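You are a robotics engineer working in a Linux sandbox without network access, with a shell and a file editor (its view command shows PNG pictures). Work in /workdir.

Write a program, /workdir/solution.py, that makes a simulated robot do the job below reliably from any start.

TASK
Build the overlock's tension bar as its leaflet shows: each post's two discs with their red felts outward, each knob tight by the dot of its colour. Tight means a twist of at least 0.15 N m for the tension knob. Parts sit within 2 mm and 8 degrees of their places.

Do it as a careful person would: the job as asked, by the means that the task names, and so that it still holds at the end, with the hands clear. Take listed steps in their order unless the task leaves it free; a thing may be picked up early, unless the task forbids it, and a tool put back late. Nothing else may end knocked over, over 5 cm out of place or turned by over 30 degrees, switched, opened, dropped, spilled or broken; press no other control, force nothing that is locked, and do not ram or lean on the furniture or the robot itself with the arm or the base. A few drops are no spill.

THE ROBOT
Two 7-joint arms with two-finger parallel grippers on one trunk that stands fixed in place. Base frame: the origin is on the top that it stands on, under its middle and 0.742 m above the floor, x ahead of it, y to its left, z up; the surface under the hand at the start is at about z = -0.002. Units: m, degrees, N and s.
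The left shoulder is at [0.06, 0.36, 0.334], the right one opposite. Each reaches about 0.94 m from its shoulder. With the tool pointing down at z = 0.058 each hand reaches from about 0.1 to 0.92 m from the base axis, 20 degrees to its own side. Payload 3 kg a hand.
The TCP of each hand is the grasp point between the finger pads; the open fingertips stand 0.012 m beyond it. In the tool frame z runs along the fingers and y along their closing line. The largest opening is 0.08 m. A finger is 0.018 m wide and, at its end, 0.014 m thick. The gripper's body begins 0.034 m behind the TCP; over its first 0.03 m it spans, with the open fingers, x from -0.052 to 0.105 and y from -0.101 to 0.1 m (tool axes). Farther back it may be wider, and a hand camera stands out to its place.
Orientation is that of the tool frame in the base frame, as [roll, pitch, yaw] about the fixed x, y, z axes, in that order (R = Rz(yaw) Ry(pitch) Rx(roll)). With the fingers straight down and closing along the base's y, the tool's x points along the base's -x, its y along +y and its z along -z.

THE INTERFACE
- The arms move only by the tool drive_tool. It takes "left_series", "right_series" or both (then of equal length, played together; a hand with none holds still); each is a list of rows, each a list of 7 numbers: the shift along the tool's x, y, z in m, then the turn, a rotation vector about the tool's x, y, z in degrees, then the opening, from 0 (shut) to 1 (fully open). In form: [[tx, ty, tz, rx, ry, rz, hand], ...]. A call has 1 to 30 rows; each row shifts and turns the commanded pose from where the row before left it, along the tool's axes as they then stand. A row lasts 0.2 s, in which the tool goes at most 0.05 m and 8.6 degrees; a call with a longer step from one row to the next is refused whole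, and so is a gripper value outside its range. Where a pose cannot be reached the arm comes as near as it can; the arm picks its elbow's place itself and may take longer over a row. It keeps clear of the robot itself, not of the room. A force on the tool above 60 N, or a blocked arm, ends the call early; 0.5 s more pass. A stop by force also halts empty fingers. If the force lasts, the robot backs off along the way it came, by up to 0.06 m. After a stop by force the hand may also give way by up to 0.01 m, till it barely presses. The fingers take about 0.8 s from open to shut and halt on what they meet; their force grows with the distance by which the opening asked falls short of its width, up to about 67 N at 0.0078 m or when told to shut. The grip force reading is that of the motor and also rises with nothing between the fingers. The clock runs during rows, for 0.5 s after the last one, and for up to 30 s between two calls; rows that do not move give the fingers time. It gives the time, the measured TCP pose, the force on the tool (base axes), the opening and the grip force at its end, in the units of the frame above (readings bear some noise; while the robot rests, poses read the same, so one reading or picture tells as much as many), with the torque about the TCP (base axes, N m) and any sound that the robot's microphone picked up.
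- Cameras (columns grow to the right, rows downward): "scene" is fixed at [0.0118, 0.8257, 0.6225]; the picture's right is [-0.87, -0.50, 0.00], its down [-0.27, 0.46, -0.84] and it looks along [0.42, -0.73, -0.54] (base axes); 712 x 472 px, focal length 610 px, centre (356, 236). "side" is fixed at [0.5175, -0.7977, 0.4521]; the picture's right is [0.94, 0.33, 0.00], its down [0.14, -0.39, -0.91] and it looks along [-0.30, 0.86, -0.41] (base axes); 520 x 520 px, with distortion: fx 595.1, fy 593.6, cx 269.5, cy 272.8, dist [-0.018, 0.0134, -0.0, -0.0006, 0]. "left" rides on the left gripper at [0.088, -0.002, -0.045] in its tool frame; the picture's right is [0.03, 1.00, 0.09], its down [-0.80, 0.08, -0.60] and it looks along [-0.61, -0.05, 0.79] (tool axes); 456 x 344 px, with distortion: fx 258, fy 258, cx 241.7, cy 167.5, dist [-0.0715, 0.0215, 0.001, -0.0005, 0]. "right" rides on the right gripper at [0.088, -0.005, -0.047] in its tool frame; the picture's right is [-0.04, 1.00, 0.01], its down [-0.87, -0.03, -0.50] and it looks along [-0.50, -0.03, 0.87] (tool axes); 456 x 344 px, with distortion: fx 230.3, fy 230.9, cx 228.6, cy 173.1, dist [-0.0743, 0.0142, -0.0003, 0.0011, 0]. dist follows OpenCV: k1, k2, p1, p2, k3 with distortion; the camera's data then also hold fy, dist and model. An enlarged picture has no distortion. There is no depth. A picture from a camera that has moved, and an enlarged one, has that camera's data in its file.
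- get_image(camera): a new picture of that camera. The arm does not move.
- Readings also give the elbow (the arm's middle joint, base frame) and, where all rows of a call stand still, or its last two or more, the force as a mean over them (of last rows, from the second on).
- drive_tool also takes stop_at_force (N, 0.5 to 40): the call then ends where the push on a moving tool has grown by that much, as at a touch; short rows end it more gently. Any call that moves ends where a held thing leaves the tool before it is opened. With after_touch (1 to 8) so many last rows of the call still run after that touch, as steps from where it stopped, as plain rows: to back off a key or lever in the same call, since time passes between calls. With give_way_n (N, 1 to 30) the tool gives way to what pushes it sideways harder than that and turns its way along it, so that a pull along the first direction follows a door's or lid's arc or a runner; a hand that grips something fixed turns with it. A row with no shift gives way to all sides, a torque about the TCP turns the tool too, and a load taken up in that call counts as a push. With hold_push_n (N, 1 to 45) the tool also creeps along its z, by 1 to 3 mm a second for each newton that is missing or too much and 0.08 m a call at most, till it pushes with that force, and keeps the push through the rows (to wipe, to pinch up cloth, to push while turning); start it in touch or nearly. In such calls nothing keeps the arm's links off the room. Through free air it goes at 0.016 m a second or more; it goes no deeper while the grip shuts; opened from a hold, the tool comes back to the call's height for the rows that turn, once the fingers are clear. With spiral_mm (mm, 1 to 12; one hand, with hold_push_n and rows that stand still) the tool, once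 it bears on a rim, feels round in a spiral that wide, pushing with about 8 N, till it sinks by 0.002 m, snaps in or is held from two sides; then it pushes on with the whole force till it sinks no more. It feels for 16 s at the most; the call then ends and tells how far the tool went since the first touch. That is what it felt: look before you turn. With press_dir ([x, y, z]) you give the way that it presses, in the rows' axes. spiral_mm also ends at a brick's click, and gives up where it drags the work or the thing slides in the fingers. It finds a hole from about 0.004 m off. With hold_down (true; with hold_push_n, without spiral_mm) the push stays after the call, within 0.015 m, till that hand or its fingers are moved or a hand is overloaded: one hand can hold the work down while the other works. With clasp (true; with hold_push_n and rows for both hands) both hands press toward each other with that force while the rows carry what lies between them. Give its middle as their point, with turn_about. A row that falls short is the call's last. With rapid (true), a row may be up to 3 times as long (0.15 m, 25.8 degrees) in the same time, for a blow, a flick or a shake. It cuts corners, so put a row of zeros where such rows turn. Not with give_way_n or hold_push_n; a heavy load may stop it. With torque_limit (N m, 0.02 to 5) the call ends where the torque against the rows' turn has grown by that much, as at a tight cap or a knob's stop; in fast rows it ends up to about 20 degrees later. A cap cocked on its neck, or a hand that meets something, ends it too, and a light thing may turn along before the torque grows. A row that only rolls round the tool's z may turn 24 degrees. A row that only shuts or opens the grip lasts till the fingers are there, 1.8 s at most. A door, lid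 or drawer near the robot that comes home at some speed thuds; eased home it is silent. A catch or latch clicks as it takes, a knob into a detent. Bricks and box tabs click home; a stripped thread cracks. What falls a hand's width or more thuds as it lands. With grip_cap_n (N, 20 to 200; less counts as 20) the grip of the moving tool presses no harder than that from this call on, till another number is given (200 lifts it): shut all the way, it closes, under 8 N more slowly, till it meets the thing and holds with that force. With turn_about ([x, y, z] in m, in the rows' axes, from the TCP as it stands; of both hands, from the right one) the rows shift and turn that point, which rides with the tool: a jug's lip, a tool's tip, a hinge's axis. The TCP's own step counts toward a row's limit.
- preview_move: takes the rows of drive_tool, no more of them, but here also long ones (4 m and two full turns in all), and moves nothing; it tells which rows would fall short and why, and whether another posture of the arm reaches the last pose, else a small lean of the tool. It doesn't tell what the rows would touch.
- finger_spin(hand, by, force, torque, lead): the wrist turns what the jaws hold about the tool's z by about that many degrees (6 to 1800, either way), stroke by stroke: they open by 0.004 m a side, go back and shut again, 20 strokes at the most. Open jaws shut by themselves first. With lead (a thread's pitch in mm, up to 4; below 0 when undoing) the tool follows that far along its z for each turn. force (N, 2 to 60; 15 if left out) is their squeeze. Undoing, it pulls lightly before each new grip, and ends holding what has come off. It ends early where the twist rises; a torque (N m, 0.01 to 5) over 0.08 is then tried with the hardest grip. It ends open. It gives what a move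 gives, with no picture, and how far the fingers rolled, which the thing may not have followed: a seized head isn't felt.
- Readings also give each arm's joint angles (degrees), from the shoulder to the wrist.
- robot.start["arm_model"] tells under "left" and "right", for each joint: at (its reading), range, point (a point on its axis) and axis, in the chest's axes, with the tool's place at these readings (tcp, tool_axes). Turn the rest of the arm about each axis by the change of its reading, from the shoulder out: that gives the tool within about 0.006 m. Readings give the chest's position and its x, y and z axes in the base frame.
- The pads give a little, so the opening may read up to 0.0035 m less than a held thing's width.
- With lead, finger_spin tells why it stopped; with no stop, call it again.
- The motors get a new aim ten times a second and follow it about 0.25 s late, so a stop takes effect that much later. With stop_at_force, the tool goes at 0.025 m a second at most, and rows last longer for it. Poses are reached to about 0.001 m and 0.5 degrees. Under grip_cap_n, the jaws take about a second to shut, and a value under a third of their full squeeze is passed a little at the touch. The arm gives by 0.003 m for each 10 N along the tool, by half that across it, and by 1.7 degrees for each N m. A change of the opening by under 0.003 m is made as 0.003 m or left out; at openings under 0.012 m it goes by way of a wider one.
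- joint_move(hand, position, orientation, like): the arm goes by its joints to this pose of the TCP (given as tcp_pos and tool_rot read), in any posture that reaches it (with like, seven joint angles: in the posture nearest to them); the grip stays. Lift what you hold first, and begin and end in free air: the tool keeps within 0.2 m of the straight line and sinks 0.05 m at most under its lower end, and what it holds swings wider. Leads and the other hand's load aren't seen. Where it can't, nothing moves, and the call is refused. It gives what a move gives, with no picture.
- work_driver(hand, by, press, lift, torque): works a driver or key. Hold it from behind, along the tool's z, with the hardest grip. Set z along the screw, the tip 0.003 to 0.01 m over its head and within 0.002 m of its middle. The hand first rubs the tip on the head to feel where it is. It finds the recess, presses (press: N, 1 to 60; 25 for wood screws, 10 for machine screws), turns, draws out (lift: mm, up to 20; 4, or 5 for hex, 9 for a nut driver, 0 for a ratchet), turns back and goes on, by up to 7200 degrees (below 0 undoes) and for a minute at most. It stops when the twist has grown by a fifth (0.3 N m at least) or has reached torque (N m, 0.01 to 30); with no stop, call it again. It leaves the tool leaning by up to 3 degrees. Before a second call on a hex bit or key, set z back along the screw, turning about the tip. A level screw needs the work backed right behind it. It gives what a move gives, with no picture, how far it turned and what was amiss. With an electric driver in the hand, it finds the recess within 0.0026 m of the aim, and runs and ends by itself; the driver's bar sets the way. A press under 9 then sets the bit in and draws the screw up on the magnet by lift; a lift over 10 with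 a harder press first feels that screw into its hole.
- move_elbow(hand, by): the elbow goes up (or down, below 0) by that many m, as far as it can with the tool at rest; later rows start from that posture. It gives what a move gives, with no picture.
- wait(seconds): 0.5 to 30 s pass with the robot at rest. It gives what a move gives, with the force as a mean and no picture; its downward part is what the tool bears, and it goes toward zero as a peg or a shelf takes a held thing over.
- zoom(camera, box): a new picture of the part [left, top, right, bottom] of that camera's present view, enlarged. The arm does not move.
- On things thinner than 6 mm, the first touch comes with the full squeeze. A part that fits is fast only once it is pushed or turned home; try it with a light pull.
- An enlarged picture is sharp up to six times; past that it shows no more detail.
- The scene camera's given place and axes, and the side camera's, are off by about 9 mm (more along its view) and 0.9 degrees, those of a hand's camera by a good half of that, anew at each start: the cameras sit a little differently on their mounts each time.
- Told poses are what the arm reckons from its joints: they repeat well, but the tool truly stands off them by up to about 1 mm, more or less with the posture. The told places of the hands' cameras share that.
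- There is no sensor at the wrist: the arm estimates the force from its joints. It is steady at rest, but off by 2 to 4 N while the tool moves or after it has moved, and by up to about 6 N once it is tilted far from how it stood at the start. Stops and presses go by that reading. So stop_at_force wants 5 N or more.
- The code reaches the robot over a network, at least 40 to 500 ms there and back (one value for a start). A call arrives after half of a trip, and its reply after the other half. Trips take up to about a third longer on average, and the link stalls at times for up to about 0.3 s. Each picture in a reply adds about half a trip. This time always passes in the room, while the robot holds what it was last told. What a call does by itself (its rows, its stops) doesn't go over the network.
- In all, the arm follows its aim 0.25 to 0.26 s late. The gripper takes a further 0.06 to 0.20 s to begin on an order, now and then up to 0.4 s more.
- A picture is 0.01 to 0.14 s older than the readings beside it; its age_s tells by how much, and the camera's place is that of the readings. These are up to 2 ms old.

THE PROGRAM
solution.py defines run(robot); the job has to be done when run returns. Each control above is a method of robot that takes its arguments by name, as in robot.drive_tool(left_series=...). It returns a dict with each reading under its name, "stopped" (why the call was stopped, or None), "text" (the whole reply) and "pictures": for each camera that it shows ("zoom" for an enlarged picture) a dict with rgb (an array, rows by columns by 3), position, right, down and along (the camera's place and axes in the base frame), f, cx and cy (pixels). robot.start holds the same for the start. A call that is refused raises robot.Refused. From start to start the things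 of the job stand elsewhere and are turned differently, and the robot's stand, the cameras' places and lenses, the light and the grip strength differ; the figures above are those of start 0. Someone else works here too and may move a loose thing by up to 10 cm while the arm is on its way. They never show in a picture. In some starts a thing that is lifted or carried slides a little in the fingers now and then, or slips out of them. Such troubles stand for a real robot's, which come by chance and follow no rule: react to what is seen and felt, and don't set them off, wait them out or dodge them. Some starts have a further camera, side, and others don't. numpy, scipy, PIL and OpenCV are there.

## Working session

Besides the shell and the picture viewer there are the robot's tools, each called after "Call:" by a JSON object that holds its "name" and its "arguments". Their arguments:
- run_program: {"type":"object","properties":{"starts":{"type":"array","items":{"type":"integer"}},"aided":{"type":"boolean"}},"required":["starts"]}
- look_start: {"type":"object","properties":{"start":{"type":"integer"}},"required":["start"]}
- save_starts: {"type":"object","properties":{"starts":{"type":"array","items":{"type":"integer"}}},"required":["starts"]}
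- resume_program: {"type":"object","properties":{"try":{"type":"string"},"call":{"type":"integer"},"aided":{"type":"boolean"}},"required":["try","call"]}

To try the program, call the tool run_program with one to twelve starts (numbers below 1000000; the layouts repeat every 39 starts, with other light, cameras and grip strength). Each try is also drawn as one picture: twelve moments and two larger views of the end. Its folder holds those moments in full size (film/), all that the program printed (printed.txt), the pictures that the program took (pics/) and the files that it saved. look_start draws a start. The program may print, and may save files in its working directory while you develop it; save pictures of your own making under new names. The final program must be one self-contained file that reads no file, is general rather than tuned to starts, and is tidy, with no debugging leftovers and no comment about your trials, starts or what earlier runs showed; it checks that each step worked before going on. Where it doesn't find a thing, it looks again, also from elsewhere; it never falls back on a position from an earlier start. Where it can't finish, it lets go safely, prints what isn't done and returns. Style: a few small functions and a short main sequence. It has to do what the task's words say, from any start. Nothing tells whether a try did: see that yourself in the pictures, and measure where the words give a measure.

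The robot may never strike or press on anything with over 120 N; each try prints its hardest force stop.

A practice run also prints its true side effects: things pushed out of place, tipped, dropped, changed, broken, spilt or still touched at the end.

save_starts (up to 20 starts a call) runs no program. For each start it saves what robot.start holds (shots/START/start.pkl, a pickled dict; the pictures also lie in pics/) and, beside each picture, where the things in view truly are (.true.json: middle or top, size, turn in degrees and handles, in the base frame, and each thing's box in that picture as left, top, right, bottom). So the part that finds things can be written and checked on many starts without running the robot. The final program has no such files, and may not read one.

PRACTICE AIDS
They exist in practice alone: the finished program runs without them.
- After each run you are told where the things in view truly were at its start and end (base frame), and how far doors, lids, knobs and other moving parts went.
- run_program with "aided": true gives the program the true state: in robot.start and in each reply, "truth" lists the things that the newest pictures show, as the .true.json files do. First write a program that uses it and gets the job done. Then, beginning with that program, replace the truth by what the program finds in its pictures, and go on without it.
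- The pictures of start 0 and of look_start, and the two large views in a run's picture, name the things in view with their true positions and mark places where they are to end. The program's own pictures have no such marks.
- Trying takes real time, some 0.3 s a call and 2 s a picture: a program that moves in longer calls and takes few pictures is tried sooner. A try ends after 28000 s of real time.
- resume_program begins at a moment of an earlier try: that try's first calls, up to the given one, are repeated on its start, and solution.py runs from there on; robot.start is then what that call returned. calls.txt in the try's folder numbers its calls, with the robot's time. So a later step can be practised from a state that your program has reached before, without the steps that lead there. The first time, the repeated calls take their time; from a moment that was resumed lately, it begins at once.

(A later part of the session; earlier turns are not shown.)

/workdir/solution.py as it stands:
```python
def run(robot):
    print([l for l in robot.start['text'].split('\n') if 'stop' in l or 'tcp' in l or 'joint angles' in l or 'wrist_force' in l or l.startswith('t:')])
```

```bash
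cd /workdir && cat build.sh && ./build.sh final && cp solution.py tmp/final_v4.py && wc solution.py && grep -n -i -E "DEV|STOP\b|truth|open\(|pickle" solution.py; python -m py_compile solution.py && echo compiled; diff tmp/final_v3.py solution.py
```

```text
#!/bin/bash
# build.sh dev [stop] | final
cd /workdir
if [ "$1" = final ]; then cat src/[0-9]*.py | grep -v '# DEV$' > solution.py
else (cat src/[0-9]*.py; echo "STOP = '$2'"; [ -n "$3" ] && cat $3; cat src/dev_rec.py) > solution.py; fi
python3 -m pyflakes solution.py 2>/dev/null; python3 -m py_compile solution.py && wc -l solution.py
1500 solution.py
 1500  9246 71863 solution.py
compiled
288c288
<         """Turns the joints evenly to new angles; in halves where the whole way is refused."""
---
>         """Turns the joints evenly to new angles; in halves where the whole way is refused, if they meet high enough."""
294,295c294,296
<             require(halvings, f"the {self.side} arm cannot change its posture")
<             self.swing_to((joints + self.joints) / 2, halvings - 1)
---
>             halfway = (joints + self.joints) / 2
>             require(halvings and self.tool_at(halfway)[2, 3] > 0.1, f"the {self.side} arm cannot change its posture")
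>             self.swing_to(halfway, halvings - 1)
828,832d828
< def go_to_middle(bench, arm):
<     _, bearing, _, heading = arm.polar(arm.aim) * arm.sign
<     arm.go(*route(bench, arm, arm.at(0.33, -40, 0.19, heading - bearing)))
< 
< 
834c830
<     """Brings an arm back to the usual posture, over the middle of the table."""
---
>     """Brings an arm back to the usual posture, over the middle of the table; with the elbow up, the hand hardly sags on the way."""
839c835,837
<         go_to_middle(bench, arm)
---
>         _, bearing, _, heading = arm.polar(arm.aim) * arm.sign
>         arm.go(*route(bench, arm, arm.at(0.48, -55, 0.19, heading - bearing)))
>         arm.read(bench.robot.move_elbow(hand=arm.side, by=0.3), resync=True)
845c843,844
<     if max(abs(arm.joints[[2, 4]])) > 60:
---
>     elbow_lean = abs(np.sin(np.radians(arm.joints[1:3])).prod())
>     if max(abs(arm.joints[[2, 4]])) > 60 or elbow_lean > 0.5:
854c853
<         go_to_middle(bench, arm)
---
>         straighten(bench, arm)
916,917c915,917
<     arm = bench.arm
<     rough = find_bar(arm.overview(), BAR_TOP)
---
>     arm, overview = bench.arm, bench.arm.overview()
>     guesses = (find_bar(overview, level) for level in (BAR_TOP, 0, 2 * BAR_TOP))
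>     rough = next((guess for guess in guesses if guess is not None), None)
967,970c967,971
<     for twist in (45, 125, -35):
<         rotation = hanging(arm.middle_heading(rough, False) + twist * arm.sign)
<         arm.go(pose(rotation, rough[:3, 3] + UP * 0.16))
<         sights += filter(None, [sight_bar(bench)])
---
>     for twist in (45, 125, -35, 5, 85):
>         if len(sights) < 4:
>             rotation = hanging(arm.middle_heading(rough, False) + twist * arm.sign)
>             arm.go(pose(rotation, rough[:3, 3] + UP * 0.16))
>             sights += filter(None, [sight_bar(bench)])
1005a1007,1015
> def look_ahead(arm, x, ahead):
>     """Views toward the leaflets, from over each strip on an arm's side."""
>     views = []
>     for y in STRIPS[::-1]:
>         arm.go(lookout(arm, x, y * arm.sign, ahead))
>         views.append(arm.overview())
>     return views
> 
> 
1014,1016c1024
<         for y in STRIPS[::-1]:
<             arm.go(lookout(arm, 0.3, y * arm.sign, ahead=35))
<             views.append(arm.overview())
---
>         views += look_ahead(arm, 0.3, 35)
1018c1026
<         bench.leaflets = find_leaflets(views, bench.table)
---
>         bench.leaflets = find_leaflets(views, bench.table) or find_leaflets(views + look_ahead(arm, 0.27, 45), bench.table)
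1230c1238
<     go_to_middle(bench, giver)
---
>     straighten(bench, giver)
1328,1329c1336,1338
< def withdraw(bench):
<     """After a mishap: opens the fingers unless they still hold the part, rises straight up, and draws in a stretched arm."""
---
> def withdraw(bench, cramped):
>     """After a mishap: opens the fingers unless they still hold the part, and rises straight up.
>     An arm that is cramped or far stretched then draws toward the middle of the table."""
1335,1337c1344,1347
<     arm.move(raised(arm.aim, np.interp(arm.polar(arm.aim)[0], [0.16, 0.22], [0.055, 0.1]) if arm.tucked else TRAVEL_HEIGHT), step=0.01)
<     if arm.reach(arm.aim) > 0.72 and arm.place[2] > TRAVEL_HEIGHT - 0.02:
<         arm.move(shifted(arm.aim, ([0.3, 0, 0] - arm.place) * [0.3, 0.3, 0]), step=0.02)
---
>     above = raised(arm.aim, np.interp(arm.polar(arm.aim)[0], [0.16, 0.22], [0.055, 0.1]) if arm.tucked else TRAVEL_HEIGHT)
>     stopped = arm.move(above, step=0.01)
>     if (cramped and not arm.tucked) or (arm.reach(above) > 0.72 and not stopped):
>         arm.move(shifted(above, ([0.3, 0, 0] - arm.place) * [0.3, 0.3, 0]), step=0.01, stop_at_force=15)
1349c1359
<             withdraw(bench)
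---
>             withdraw(bench, "out of reach" in str(trouble))
```

Call:
{"name": "run_program", "arguments": {"starts": [2040,2041,2042,2043,2044,2045,2046,2047,2048,2049,2052,2053]}}

```text
start 2040: the program ran to its end; ended at 1603 s after 714 calls; force stops 0; side effects: none; picture: runs/070_start2040/film.png
truly, at the start (base frame, m): tension bar middle [0.318, 0.05, 0.022], turned -16.0 degrees; tension disc middle [0.361, 0.33, 0.01], turned 64.0 degrees; tension disc middle [0.447, 0.303, 0.01], turned -122.0 degrees; needle spring middle [0.226, -0.273, 0.007], turned 100.0 degrees; tension disc middle [0.431, 0.254, 0.01], turned 71.0 degrees; tension disc middle [0.345, 0.281, 0.01], turned 67.0 degrees; needle spring middle [0.375, -0.234, 0.007], turned -87.0 degrees; tension disc middle [0.33, 0.231, 0.01], turned 85.0 degrees; tension disc middle [0.415, 0.204, 0.01], turned -124.0 degrees; looper spring middle [0.255, -0.225, 0.007], turned 90.0 degrees; tension disc middle [0.4, 0.154, 0.01], turned 62.0 degrees; tension disc middle [0.314, 0.182, 0.01], turned -107.0 degrees; looper spring middle [0.262, -0.178, 0.007], turned 50.0 degrees; tension knob middle [0.322, -0.397, 0.009], turned 49.0 degrees; tension knob middle [0.333, -0.202, 0.009], turned -144.0 degrees; tension knob middle [0.284, -0.312, 0.009], turned -73.0 degrees
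truly, at the end (base frame, m): tension bar middle [0.317, 0.047, 0.022], turned -16.0 degrees; tension disc middle [0.407, 0.024, 0.023], turned 34.0 degrees; tension disc middle [0.406, 0.024, 0.027], turned -174.0 degrees; needle spring middle [0.288, 0.058, 0.037], turned 113.0 degrees; tension disc middle [0.347, 0.042, 0.023], turned 25.0 degrees; tension disc middle [0.228, 0.075, 0.027], turned 37.0 degrees; needle spring middle [0.228, 0.075, 0.037], turned -29.0 degrees; tension disc middle [0.228, 0.075, 0.023], turned 52.0 degrees; tension disc middle [0.347, 0.041, 0.027], turned -154.0 degrees; looper spring middle [0.348, 0.041, 0.037], turned 106.0 degrees; tension disc middle [0.288, 0.058, 0.023], turned 32.0 degrees; tension disc middle [0.288, 0.058, 0.027], turned -138.0 degrees; looper spring middle [0.407, 0.025, 0.037], turned 65.0 degrees; tension knob middle [0.228, 0.075, 0.054], turned 1.0 degrees; tension knob middle [0.288, 0.058, 0.054], turned -56.0 degrees; tension knob middle [0.347, 0.041, 0.054], turned 20.0 degrees
the white spring on the blue post: it is no longer where it was

start 2041: the program ran to its end; ended at 1649 s after 885 calls; force stops 0; side effects: none; picture: runs/070_start2041/film.png
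truly, at the start (base frame, m): tension bar middle [0.288, 0.05, 0.021], turned -137.0 degrees; tension disc middle [0.216, 0.411, 0.009], turned -93.0 degrees; tension disc middle [0.305, 0.423, 0.009], turned 103.0 degrees; needle spring middle [0.316, -0.125, -0.002], turned 17.0 degrees; tension disc middle [0.312, 0.371, 0.009], turned -74.0 degrees; tension disc middle [0.223, 0.36, 0.009], turned -76.0 degrees; needle spring middle [0.492, -0.153, 0.006], turned 15.0 degrees; tension disc middle [0.23, 0.308, 0.009], turned -95.0 degrees; tension disc middle [0.319, 0.32, 0.009], turned -95.0 degrees; looper spring middle [0.364, -0.23, 0.006], turned 27.0 degrees; tension disc middle [0.326, 0.268, 0.009], turned 109.0 degrees; tension disc middle [0.236, 0.256, 0.009], turned 121.0 degrees; looper spring middle [0.49, -0.283, -0.002], turned -158.0 degrees; tension knob middle [0.517, -0.198, 0.008], turned -72.0 degrees; tension knob middle [0.438, -0.086, 0.008], turned 55.0 degrees; tension knob middle [0.487, -0.048, 0.008], turned -58.0 degrees
truly, at the end (base frame, m): tension bar middle [0.288, 0.052, 0.021], turned -138.0 degrees; tension disc middle [0.359, 0.112, 0.022], turned 37.0 degrees; tension disc middle [0.22, -0.012, 0.026], turned -123.0 degrees; needle spring middle [0.313, 0.071, 0.036], turned 71.0 degrees; tension disc middle [0.267, 0.03, 0.022], turned 109.0 degrees; tension disc middle [0.313, 0.071, 0.026], turned 64.0 degrees; needle spring middle [0.358, 0.112, 0.036], turned 150.0 degrees; tension disc middle [0.312, 0.071, 0.022], turned -114.0 degrees; tension disc middle [0.358, 0.112, 0.026], turned 130.0 degrees; looper spring middle [0.22, -0.012, 0.036], turned 85.0 degrees; tension disc middle [0.22, -0.012, 0.022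], turned 140.0 degrees; tension disc middle [0.267, 0.029, 0.026], turned 116.0 degrees; looper spring middle [0.267, 0.029, 0.036], turned -130.0 degrees; tension knob middle [0.359, 0.112, 0.054], turned 107.0 degrees; tension knob middle [0.313, 0.071, 0.054], turned -178.0 degrees; tension knob middle [0.267, 0.029, 0.054], turned 133.0 degrees
the upper disc on the yellow post: it does not go over the post
the white spring on the green post: it does not go over the post

start 2042: the program ran to its end; ended at 1536 s after 782 calls; force stops 0; side effects: none; picture: runs/070_start2042/film.png
truly, at the start (base frame, m): tension bar middle [0.217, -0.094, 0.028], turned -179.0 degrees; tension disc middle [0.203, 0.346, 0.017], turned 71.0 degrees; tension disc middle [0.293, 0.343, 0.017], turned -81.0 degrees; needle spring middle [0.168, -0.209, 0.014], turned -138.0 degrees; tension disc middle [0.291, 0.291, 0.017], turned -107.0 degrees; tension disc middle [0.201, 0.294, 0.017], turned -103.0 degrees; needle spring middle [0.197, -0.232, 0.014], turned -74.0 degrees; tension disc middle [0.199, 0.242, 0.017], turned 77.0 degrees; tension disc middle [0.289, 0.239, 0.017], turned -64.0 degrees; looper spring middle [0.321, -0.187, 0.014], turned 151.0 degrees; tension disc middle [0.288, 0.187, 0.017], turned -96.0 degrees; tension disc middle [0.197, 0.19, 0.017], turned -95.0 degrees; looper spring middle [0.297, -0.25, 0.014], turned 11.0 degrees; tension knob middle [0.356, -0.23, 0.015], turned 40.0 degrees; tension knob middle [0.282, -0.213, 0.015], turned -133.0 degrees; tension knob middle [0.309, -0.349, 0.015], turned 134.0 degrees
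truly, at the end (base frame, m): tension bar middle [0.222, -0.107, 0.028], turned 175.0 degrees; tension disc middle [0.19, -0.107, 0.03], turned 153.0 degrees; tension disc middle [0.252, -0.113, 0.034], turned 17.0 degrees; needle spring middle [0.252, -0.113, 0.044], turned -120.0 degrees; tension disc middle [0.314, -0.119, 0.03], turned -144.0 degrees; tension disc middle [0.129, -0.102, 0.034], turned -135.0 degrees; needle spring middle [0.314, -0.119, 0.044], turned -4.0 degrees; tension disc middle [0.252, -0.114, 0.03], turned 72.0 degrees; tension disc middle [0.313, -0.119, 0.034], turned -87.0 degrees; looper spring middle [0.19, -0.107, 0.044], turned 150.0 degrees; tension disc middle [0.128, -0.102, 0.03], turned -117.0 degrees; tension disc middle [0.19, -0.107, 0.034], turned 51.0 degrees; looper spring middle [0.128, -0.102, 0.044], turned -134.0 degrees; tension knob middle [0.314, -0.119, 0.061], turned -177.0 degrees; tension knob middle [0.252, -0.113, 0.061], turned 0.0 degrees; tension knob middle [0.19, -0.108, 0.061], turned -108.0 degrees
tightening the blue knob: it got away from the fingers

start 2043: the program ran to its end; ended at 1605 s after 701 calls; force stops 0; side effects: none; picture: runs/070_start2043/film.png
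truly, at the start (base frame, m): tension bar middle [0.302, -0.026, 0.022], turned 83.0 degrees; tension disc middle [0.287, -0.227, 0.011], turned -76.0 degrees; tension disc middle [0.376, -0.215, 0.011], turned -84.0 degrees; needle spring middle [0.337, 0.307, 0.008], turned 82.0 degrees; tension disc middle [0.383, -0.266, 0.011], turned -73.0 degrees; tension disc middle [0.294, -0.279, 0.011], turned -79.0 degrees; needle spring middle [0.303, 0.323, 0.008], turned 64.0 degrees; tension disc middle [0.302, -0.33, 0.011], turned -106.0 degrees; tension disc middle [0.391, -0.318, 0.011], turned 117.0 degrees; looper spring middle [0.423, 0.198, 0.008], turned -165.0 degrees; tension disc middle [0.398, -0.369, 0.011], turned -93.0 degrees; tension disc middle [0.309, -0.382, 0.011], turned -98.0 degrees; looper spring middle [0.426, 0.3, 0.008], turned -167.0 degrees; tension knob middle [0.388, 0.215, 0.009], turned -12.0 degrees; tension knob middle [0.46, -0.19, 0.001], turned 9.0 degrees; tension knob middle [0.405, -0.412, 0.001], turned 92.0 degrees
truly, at the end (base frame, m): tension bar middle [0.302, -0.026, 0.022], turned 83.0 degrees; tension disc middle [0.287, -0.117, 0.024], turned -144.0 degrees; tension disc middle [0.303, 0.005, 0.028], turned -165.0 degrees; needle spring middle [0.287, -0.117, 0.038], turned 135.0 degrees; tension disc middle [0.303, 0.005, 0.024], turned 39.0 degrees; tension disc middle [0.294, -0.056, 0.028], turned -147.0 degrees; needle spring middle [0.295, -0.056, 0.037], turned 115.0 degrees; tension disc middle [0.295, -0.055, 0.024], turned -172.0 degrees; tension disc middle [0.311, 0.067, 0.028], turned -120.0 degrees; looper spring middle [0.311, 0.066, 0.037], turned -116.0 degrees; tension disc middle [0.311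, 0.067, 0.024], turned 17.0 degrees; tension disc middle [0.286, -0.118, 0.028], turned -120.0 degrees; looper spring middle [0.303, 0.006, 0.038], turned 58.0 degrees; tension knob middle [0.287, -0.118, 0.055], turned -30.0 degrees; tension knob middle [0.295, -0.056, 0.055], turned -106.0 degrees; tension knob middle [0.303, 0.005, 0.055], turned -34.0 degrees

start 2044: the program ran to its end; ended at 1404 s after 704 calls; force stops 0; side effects: none; picture: runs/070_start2044/film.png
truly, at the start (base frame, m): tension bar middle [0.302, 0.038, 0.02], turned -65.0 degrees; tension disc middle [0.227, 0.373, 0.009], turned -83.0 degrees; tension disc middle [0.318, 0.376, 0.009], turned 101.0 degrees; needle spring middle [0.226, -0.159, -0.002], turned -47.0 degrees; tension disc middle [0.319, 0.325, 0.009], turned -85.0 degrees; tension disc middle [0.23, 0.321, 0.009], turned 98.0 degrees; needle spring middle [0.328, -0.193, 0.006], turned -78.0 degrees; tension disc middle [0.232, 0.269, 0.009], turned 102.0 degrees; tension disc middle [0.322, 0.273, 0.009], turned -63.0 degrees; looper spring middle [0.27, -0.275, 0.006], turned -159.0 degrees; tension disc middle [0.324, 0.22, 0.009], turned 83.0 degrees; tension disc middle [0.234, 0.217, 0.009], turned 87.0 degrees; looper spring middle [0.265, -0.305, 0.006], turned -158.0 degrees; tension knob middle [0.395, -0.274, 0.007], turned -123.0 degrees; tension knob middle [0.402, -0.165, 0.007], turned 56.0 degrees; tension knob middle [0.431, -0.367, -0.001], turned -97.0 degrees
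truly, at the end (base frame, m): tension bar middle [0.3, 0.037, 0.02], turned -66.0 degrees; tension disc middle [0.29, 0.067, 0.022], turned -88.0 degrees; tension disc middle [0.341, -0.047, 0.026], turned 138.0 degrees; needle spring middle [0.29, 0.067, 0.036], turned -86.0 degrees; tension disc middle [0.341, -0.046, 0.022], turned -179.0 degrees; tension disc middle [0.316, 0.01, 0.026], turned -28.0 degrees; needle spring middle [0.265, 0.123, 0.036], turned -131.0 degrees; tension disc middle [0.265, 0.123, 0.022], turned 3.0 degrees; tension disc middle [0.265, 0.123, 0.026], turned -143.0 degrees; looper spring middle [0.341, -0.047, 0.036], turned 166.0 degrees; tension disc middle [0.316, 0.01, 0.022], turned 2.0 degrees; tension disc middle [0.29, 0.066, 0.026], turned -25.0 degrees; looper spring middle [0.316, 0.01, 0.036], turned 137.0 degrees; tension knob middle [0.265, 0.123, 0.053], turned -31.0 degrees; tension knob middle [0.29, 0.067, 0.053], turned 145.0 degrees; tension knob middle [0.315, 0.01, 0.053], turned -9.0 degrees

start 2045: the program ran to its end; ended at 1525 s after 723 calls; force stops 0; side effects: none; picture: runs/070_start2045/film.png
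truly, at the start (base frame, m): tension bar middle [0.202, 0.03, 0.022], turned 74.0 degrees; tension disc middle [0.244, -0.174, 0.011], turned -91.0 degrees; tension disc middle [0.333, -0.183, 0.011], turned -118.0 degrees; needle spring middle [0.327, 0.355, 0.008], turned -10.0 degrees; tension disc middle [0.329, -0.235, 0.011], turned -106.0 degrees; tension disc middle [0.239, -0.227, 0.011], turned -94.0 degrees; needle spring middle [0.311, -0.169, 0.008], turned -55.0 degrees; tension disc middle [0.234, -0.278, 0.011], turned 108.0 degrees; tension disc middle [0.324, -0.287, 0.011], turned -95.0 degrees; looper spring middle [0.336, 0.298, 0.008], turned -51.0 degrees; tension disc middle [0.319, -0.338, 0.011], turned -106.0 degrees; tension disc middle [0.229, -0.33, 0.011], turned 94.0 degrees; looper spring middle [0.285, 0.265, 0.008], turned 97.0 degrees; tension knob middle [0.401, 0.204, 0.009], turned -8.0 degrees; tension knob middle [0.465, 0.336, 0.009], turned 47.0 degrees; tension knob middle [0.27, -0.379, 0.001], turned 3.0 degrees
truly, at the end (base frame, m): tension bar middle [0.198, 0.031, 0.022], turned 73.0 degrees; tension disc middle [0.204, 0.062, 0.024], turned -171.0 degrees; tension disc middle [0.168, -0.057, 0.028], turned 94.0 degrees; needle spring middle [0.168, -0.057, 0.038], turned -10.0 degrees; tension disc middle [0.168, -0.057, 0.024], turned 160.0 degrees; tension disc middle [0.186, 0.002, 0.028], turned -174.0 degrees; needle spring middle [0.186, 0.002, 0.038], turned -147.0 degrees; tension disc middle [0.222, 0.121, 0.024], turned 49.0 degrees; tension disc middle [0.204, 0.062, 0.028], turned -174.0 degrees; looper spring middle [0.203, 0.061, 0.038], turned 6.0 degrees; tension disc middle [0.186, 0.003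, 0.024], turned 177.0 degrees; tension disc middle [0.222, 0.121, 0.028], turned 49.0 degrees; looper spring middle [0.221, 0.121, 0.038], turned 140.0 degrees; tension knob middle [0.168, -0.057, 0.055], turned -37.0 degrees; tension knob middle [0.186, 0.002, 0.055], turned -32.0 degrees; tension knob middle [0.204, 0.062, 0.055], turned 62.0 degrees

start 2046: the program ran to its end; ended at 1446 s after 715 calls; force stops 0; side effects: none; picture: runs/070_start2046/film.png
truly, at the start (base frame, m): tension bar middle [0.289, 0.063, 0.028], turned -175.0 degrees; tension disc middle [0.303, 0.422, 0.017], turned 108.0 degrees; tension disc middle [0.392, 0.424, 0.017], turned 87.0 degrees; needle spring middle [0.439, -0.173, 0.006], turned 50.0 degrees; tension disc middle [0.394, 0.373, 0.017], turned -95.0 degrees; tension disc middle [0.304, 0.37, 0.017], turned -90.0 degrees; needle spring middle [0.437, -0.271, 0.006], turned 102.0 degrees; tension disc middle [0.305, 0.319, 0.017], turned -88.0 degrees; tension disc middle [0.395, 0.32, 0.017], turned 118.0 degrees; looper spring middle [0.391, -0.21, 0.014], turned 147.0 degrees; tension disc middle [0.397, 0.269, 0.017], turned -80.0 degrees; tension disc middle [0.307, 0.266, 0.017], turned 89.0 degrees; looper spring middle [0.262, -0.156, 0.014], turned 122.0 degrees; tension knob middle [0.353, -0.228, 0.015], turned -146.0 degrees; tension knob middle [0.372, -0.17, 0.015], turned 111.0 degrees; tension knob middle [0.284, -0.35, 0.007], turned -86.0 degrees
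truly, at the end (base frame, m): tension bar middle [0.287, 0.061, 0.028], turned -174.0 degrees; tension disc middle [0.379, 0.067, 0.03], turned -107.0 degrees; tension disc middle [0.195, 0.049, 0.034], turned 28.0 degrees; needle spring middle [0.379, 0.067, 0.044], turned 147.0 degrees; tension disc middle [0.195, 0.049, 0.03], turned -135.0 degrees; tension disc middle [0.38, 0.067, 0.034], turned 23.0 degrees; needle spring middle [0.317, 0.061, 0.044], turned -161.0 degrees; tension disc middle [0.256, 0.054, 0.03], turned -109.0 degrees; tension disc middle [0.256, 0.055, 0.034], turned 77.0 degrees; looper spring middle [0.256, 0.055, 0.044], turned -178.0 degrees; tension disc middle [0.317, 0.06, 0.03], turned -105.0 degrees; tension disc middle [0.318, 0.06, 0.034], turned 66.0 degrees; looper spring middle [0.195, 0.049, 0.044], turned 161.0 degrees; tension knob middle [0.38, 0.067, 0.061], turned -36.0 degrees; tension knob middle [0.318, 0.061, 0.061], turned -140.0 degrees; tension knob middle [0.256, 0.055, 0.061], turned 40.0 degrees
the black spring on the yellow post: it lies differently

start 2047: the program ran to its end; ended at 2114 s after 981 calls; force stops 0; side effects: none; picture: runs/070_start2047/film.png
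truly, at the start (base frame, m): tension bar middle [0.25, 0.023, 0.021], turned 71.0 degrees; tension disc middle [0.24, 0.398, 0.01], turned -77.0 degrees; tension disc middle [0.33, 0.393, 0.01], turned 73.0 degrees; needle spring middle [0.271, -0.256, 0.007], turned 81.0 degrees; tension disc middle [0.327, 0.34, 0.01], turned 70.0 degrees; tension disc middle [0.236, 0.346, 0.01], turned -109.0 degrees; needle spring middle [0.184, -0.283, 0.007], turned -88.0 degrees; tension disc middle [0.234, 0.294, 0.01], turned 96.0 degrees; tension disc middle [0.324, 0.288, 0.01], turned 74.0 degrees; looper spring middle [0.219, -0.163, 0.007], turned -17.0 degrees; tension disc middle [0.321, 0.236, 0.01], turned 93.0 degrees; tension disc middle [0.231, 0.242, 0.01], turned 67.0 degrees; looper spring middle [0.161, -0.149, -0.001], turned -91.0 degrees; tension knob middle [0.323, -0.281, 0.008], turned 26.0 degrees; tension knob middle [0.339, -0.244, 0.008], turned -46.0 degrees; tension knob middle [0.295, -0.378, 0.004], turned 68.0 degrees
truly, at the end (base frame, m): tension bar middle [0.279, 0.015, 0.021], turned 43.0 degrees; tension disc middle [0.345, 0.081, 0.023], turned 21.0 degrees; tension disc middle [0.345, 0.08, 0.027], turned 115.0 degrees; needle spring middle [0.209, -0.047, 0.037], turned -25.0 degrees; tension disc middle [0.3, 0.039, 0.023], turned 82.0 degrees; tension disc middle [0.3, 0.039, 0.027], turned -140.0 degrees; needle spring middle [0.254, -0.004, 0.037], turned -158.0 degrees; tension disc middle [0.254, -0.004, 0.023], turned 94.0 degrees; tension disc middle [0.209, -0.047, 0.027], turned 86.0 degrees; looper spring middle [0.3, 0.038, 0.037], turned 74.0 degrees; tension disc middle [0.209, -0.046, 0.023], turned 119.0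 degrees; tension disc middle [0.254, -0.004, 0.027], turned 65.0 degrees; looper spring middle [0.345, 0.081, 0.037], turned -34.0 degrees; tension knob middle [0.209, -0.046, 0.054], turned -130.0 degrees; tension knob middle [0.254, -0.004, 0.054], turned 17.0 degrees; tension knob middle [0.299, 0.038, 0.054], turned 42.0 degrees
the red knob on the red post: the bar is no longer where it was
the green knob on the green post: the bar is no longer where it was
the blue knob on the blue post: it does not sit on its post
the blue knob on the blue post: it is no longer where it was
the blue knob on the blue post: it had to be stood upright first
the blue knob on the blue post: it lies differently
the blue knob on the blue post: it had to be stood upright first
the blue knob on the blue post: it lies differently

start 2048: the program ran to its end; ended at 1670 s after 763 calls; force stops 0; side effects: none; picture: runs/070_start2048/film.png
truly, at the start (base frame, m): tension bar middle [0.301, 0.006, 0.022], turned 34.0 degrees; tension disc middle [0.303, -0.175, 0.011], turned -90.0 degrees; tension disc middle [0.393, -0.174, 0.011], turned -101.0 degrees; needle spring middle [0.258, -0.391, 0.0], turned 113.0 degrees; tension disc middle [0.393, -0.227, 0.011], turned 94.0 degrees; tension disc middle [0.303, -0.227, 0.011], turned 76.0 degrees; needle spring middle [0.283, 0.304, 0.008], turned 66.0 degrees; tension disc middle [0.303, -0.28, 0.011], turned 74.0 degrees; tension disc middle [0.394, -0.279, 0.011], turned -103.0 degrees; looper spring middle [0.378, 0.276, 0.008], turned 11.0 degrees; tension disc middle [0.395, -0.331, 0.011], turned 81.0 degrees; tension disc middle [0.304, -0.331, 0.011], turned 81.0 degrees; looper spring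 middle [0.311, 0.357, 0.008], turned 25.0 degrees; tension knob middle [0.362, 0.186, 0.009], turned -14.0 degrees; tension knob middle [0.437, 0.239, 0.009], turned 89.0 degrees; tension knob middle [0.416, 0.278, 0.009], turned -83.0 degrees
truly, at the end (base frame, m): tension bar middle [0.296, 0.009, 0.022], turned 31.0 degrees; tension disc middle [0.215, -0.037, 0.024], turned -37.0 degrees; tension disc middle [0.321, 0.027, 0.028], turned 155.0 degrees; needle spring middle [0.267, -0.005, 0.038], turned 54.0 degrees; tension disc middle [0.374, 0.059, 0.024], turned 154.0 degrees; tension disc middle [0.215, -0.037, 0.028], turned 122.0 degrees; needle spring middle [0.214, -0.037, 0.038], turned 67.0 degrees; tension disc middle [0.267, -0.005, 0.024], turned 143.0 degrees; tension disc middle [0.374, 0.059, 0.028], turned -36.0 degrees; looper spring middle [0.374, 0.059, 0.038], turned -18.0 degrees; tension disc middle [0.322, 0.027, 0.024], turned 67.0 degrees; tension disc middle [0.268, -0.005, 0.028], turned 143.0 degrees; looper spring middle [0.32, 0.027, 0.038], turned 11.0 degrees; tension knob middle [0.215, -0.037, 0.055], turned 86.0 degrees; tension knob middle [0.268, -0.005, 0.055], turned 177.0 degrees; tension knob middle [0.321, 0.027, 0.055], turned 10.0 degrees
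the upper disc on the green post: the right arm stopped: stopped in row 4 (right hand): the held thing left the tool; the commanded pose is now the measured one
the black spring on the red post: this is a white spring

start 2049: the program ran to its end; ended at 1387 s after 698 calls; force stops 0; side effects: none; picture: runs/070_start2049/film.png
truly, at the start (base frame, m): tension bar middle [0.298, 0.067, 0.022], turned 133.0 degrees; tension disc middle [0.34, -0.142, 0.01], turned -72.0 degrees; tension disc middle [0.429, -0.134, 0.01], turned 82.0 degrees; needle spring middle [0.428, 0.366, 0.007], turned 16.0 degrees; tension disc middle [0.433, -0.186, 0.01], turned 82.0 degrees; tension disc middle [0.344, -0.194, 0.01], turned 106.0 degrees; needle spring middle [0.29, 0.395, 0.007], turned -175.0 degrees; tension disc middle [0.349, -0.246, 0.01], turned 115.0 degrees; tension disc middle [0.439, -0.238, 0.01], turned 78.0 degrees; looper spring middle [0.326, 0.252, 0.007], turned -109.0 degrees; tension disc middle [0.443, -0.29, 0.01], turned 107.0 degrees; tension disc middle [0.354, -0.298, 0.01], turned 114.0 degrees; looper spring middle [0.449, 0.28, 0.007], turned 94.0 degrees; tension knob middle [0.36, 0.308, 0.009], turned 82.0 degrees; tension knob middle [0.429, 0.44, 0.009], turned 37.0 degrees; tension knob middle [0.528, -0.295, 0.001], turned -85.0 degrees
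truly, at the end (base frame, m): tension bar middle [0.296, 0.068, 0.022], turned 133.0 degrees; tension disc middle [0.357, -0.001, 0.023], turned -105.0 degrees; tension disc middle [0.315, 0.044, 0.027], turned 57.0 degrees; needle spring middle [0.314, 0.044, 0.037], turned -69.0 degrees; tension disc middle [0.229, 0.134, 0.023], turned 60.0 degrees; tension disc middle [0.357, -0.001, 0.027], turned 75.0 degrees; needle spring middle [0.357, -0.001, 0.037], turned -92.0 degrees; tension disc middle [0.315, 0.044, 0.023], turned 83.0 degrees; tension disc middle [0.272, 0.089, 0.027], turned 65.0 degrees; looper spring middle [0.229, 0.134, 0.037], turned -170.0 degrees; tension disc middle [0.272, 0.089, 0.023], turned 90.0 degrees; tension disc middle [0.229, 0.134, 0.027], turned -8.0 degrees; looper spring middle [0.272, 0.089, 0.037], turned -12.0 degrees; tension knob middle [0.357, -0.001, 0.055], turned 110.0 degrees; tension knob middle [0.315, 0.044, 0.055], turned 23.0 degrees; tension knob middle [0.272, 0.089, 0.055], turned 45.0 degrees

start 2052: the program ran to its end; ended at 1512 s after 692 calls; force stops 1, the hardest at 60 N; side effects: none; picture: runs/070_start2052/film.png
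truly, at the start (base frame, m): tension bar middle [0.272, -0.032, 0.023], turned -85.0 degrees; tension disc middle [0.31, -0.273, 0.011], turned -58.0 degrees; tension disc middle [0.398, -0.254, 0.011], turned 111.0 degrees; needle spring middle [0.474, -0.267, 0.0], turned 57.0 degrees; tension disc middle [0.409, -0.304, 0.011], turned -66.0 degrees; tension disc middle [0.321, -0.324, 0.011], turned 91.0 degrees; needle spring middle [0.308, 0.232, 0.008], turned 86.0 degrees; tension disc middle [0.332, -0.375, 0.011], turned -82.0 degrees; tension disc middle [0.421, -0.355, 0.011], turned 89.0 degrees; looper spring middle [0.347, 0.341, 0.008], turned 97.0 degrees; tension disc middle [0.431, -0.406, 0.011], turned 113.0 degrees; tension disc middle [0.344, -0.426, 0.011], turned 81.0 degrees; looper spring middle [0.317, -0.195, 0.0], turned -70.0 degrees; tension knob middle [0.427, 0.253, 0.01], turned -59.0 degrees; tension knob middle [0.423, 0.37, 0.01], turned -109.0 degrees; tension knob middle [0.328, 0.292, 0.01], turned -29.0 degrees
truly, at the end (base frame, m): tension bar middle [0.271, -0.027, 0.023], turned -85.0 degrees; tension disc middle [0.272, 0.004, 0.024], turned -109.0 degrees; tension disc middle [0.277, -0.058, 0.028], turned -123.0 degrees; needle spring middle [0.272, 0.004, 0.038], turned -133.0 degrees; tension disc middle [0.277, -0.058, 0.024], turned -120.0 degrees; tension disc middle [0.266, 0.066, 0.028], turned 34.0 degrees; needle spring middle [0.266, 0.066, 0.038], turned 165.0 degrees; tension disc middle [0.266, 0.066, 0.024], turned -121.0 degrees; tension disc middle [0.283, -0.119, 0.028], turned 49.0 degrees; looper spring middle [0.277, -0.058, 0.038], turned 151.0 degrees; tension disc middle [0.282, -0.119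, 0.024], turned 72.0 degrees; tension disc middle [0.272, 0.004, 0.028], turned 130.0 degrees; looper spring middle [0.282, -0.119, 0.038], turned -142.0 degrees; tension knob middle [0.266, 0.066, 0.056], turned -81.0 degrees; tension knob middle [0.271, 0.004, 0.056], turned -153.0 degrees; tension knob middle [0.277, -0.058, 0.056], turned 127.0 degrees

start 2053: the program crashed; ended at 8 s after 4 calls; force stops 0; side effects: none; picture: runs/070_start2053/film.png
truly, at the start (base frame, m): tension bar middle [0.238, 0.066, 0.021], turned 153.0 degrees; tension disc middle [0.206, 0.418, 0.009], turned -86.0 degrees; tension disc middle [0.296, 0.415, 0.009], turned 91.0 degrees; needle spring middle [0.288, -0.364, 0.006], turned -116.0 degrees; tension disc middle [0.294, 0.363, 0.009], turned 85.0 degrees; tension disc middle [0.204, 0.365, 0.009], turned 95.0 degrees; needle spring middle [0.444, -0.176, 0.006], turned 106.0 degrees; tension disc middle [0.203, 0.313, 0.009], turned -82.0 degrees; tension disc middle [0.293, 0.311, 0.009], turned 97.0 degrees; looper spring middle [0.279, -0.228, 0.006], turned 164.0 degrees; tension disc middle [0.291, 0.259, 0.009], turned -77.0 degrees; tension disc middle [0.201, 0.262, 0.009], turned -93.0 degrees; looper spring middle [0.334, -0.331, 0.006], turned -5.0 degrees; tension knob middle [0.443, -0.249, 0.008], turned 29.0 degrees; tension knob middle [0.384, -0.176, 0.008], turned -153.0 degrees; tension knob middle [0.354, -0.239, 0.008], turned 119.0 degrees
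truly, at the end (base frame, m): tension bar middle [0.238, 0.066, 0.021], turned 153.0 degrees; tension disc middle [0.206, 0.418, 0.009], turned -86.0 degrees; tension disc middle [0.296, 0.415, 0.009], turned 91.0 degrees; needle spring middle [0.288, -0.364, 0.006], turned -116.0 degrees; tension disc middle [0.294, 0.363, 0.009], turned 85.0 degrees; tension disc middle [0.204, 0.365, 0.009], turned 95.0 degrees; needle spring middle [0.444, -0.176, 0.006], turned 106.0 degrees; tension disc middle [0.203, 0.313, 0.009], turned -82.0 degrees; tension disc middle [0.293, 0.311, 0.009], turned 97.0 degrees; looper spring middle [0.279, -0.228, 0.006], turned 164.0 degrees; tension disc middle [0.291, 0.259, 0.009], turned -77.0 degrees; tension disc middle [0.201, 0.262, 0.009], turned -93.0 degrees; looper spring middle [0.334, -0.331, 0.006], turned -5.0 degrees; tension knob middle [0.443, -0.249, 0.008], turned 29.0 degrees; tension knob middle [0.384, -0.176, 0.008], turned -153.0 degrees; tension knob middle [0.354, -0.239, 0.008], turned 119.0 degrees
Traceback (most recent call last):
  File "solution.py", line 1489, in run
    survey(bench)
    ~~~~~~^^^^^^^
  File "solution.py", line 1023, in survey
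    use(bench, arm)
    ~~~^^^^^^^^^^^^
  File "solution.py", line 872, in use
    untuck(bench, arm)
    ~~~~~~^^^^^^^^^^^^
  File "solution.py", line 845, in untuck
    straighten(bench, arm)
    ~~~~~~~~~~^^^^^^^^^^^^
  File "solution.py", line 836, in straighten
    arm.go(*route(bench, arm, arm.at(0.48, -55, 0.19, heading - bearing)))
            ~~~~~^^^^^^^^^^^^^^^^^^^^^^^^^^^^^^^^^^^^^^^^^^^^^^^^^^^^^^^^
  File "solution.py", line 820, in route
    obstacles = bench.obstacles(arm)
  File "solution.py", line 774, in obstacles
    things = [apply(self.bar, np.array(top + guides) * MM), column(UP * self.table, 0.075, 0.12)]
              ~~~~~^^^^^^^^^^^^^^^^^^^^^^^^^^^^^^^^^^^^^^^
  File "solution.py", line 43, in apply
    return np.asarray(points) @ matrix[:3, :3].T + matrix[:3, 3]
                                ~~~~~~^^^^^^^^
TypeError: 'NoneType' object is not subscriptable
```

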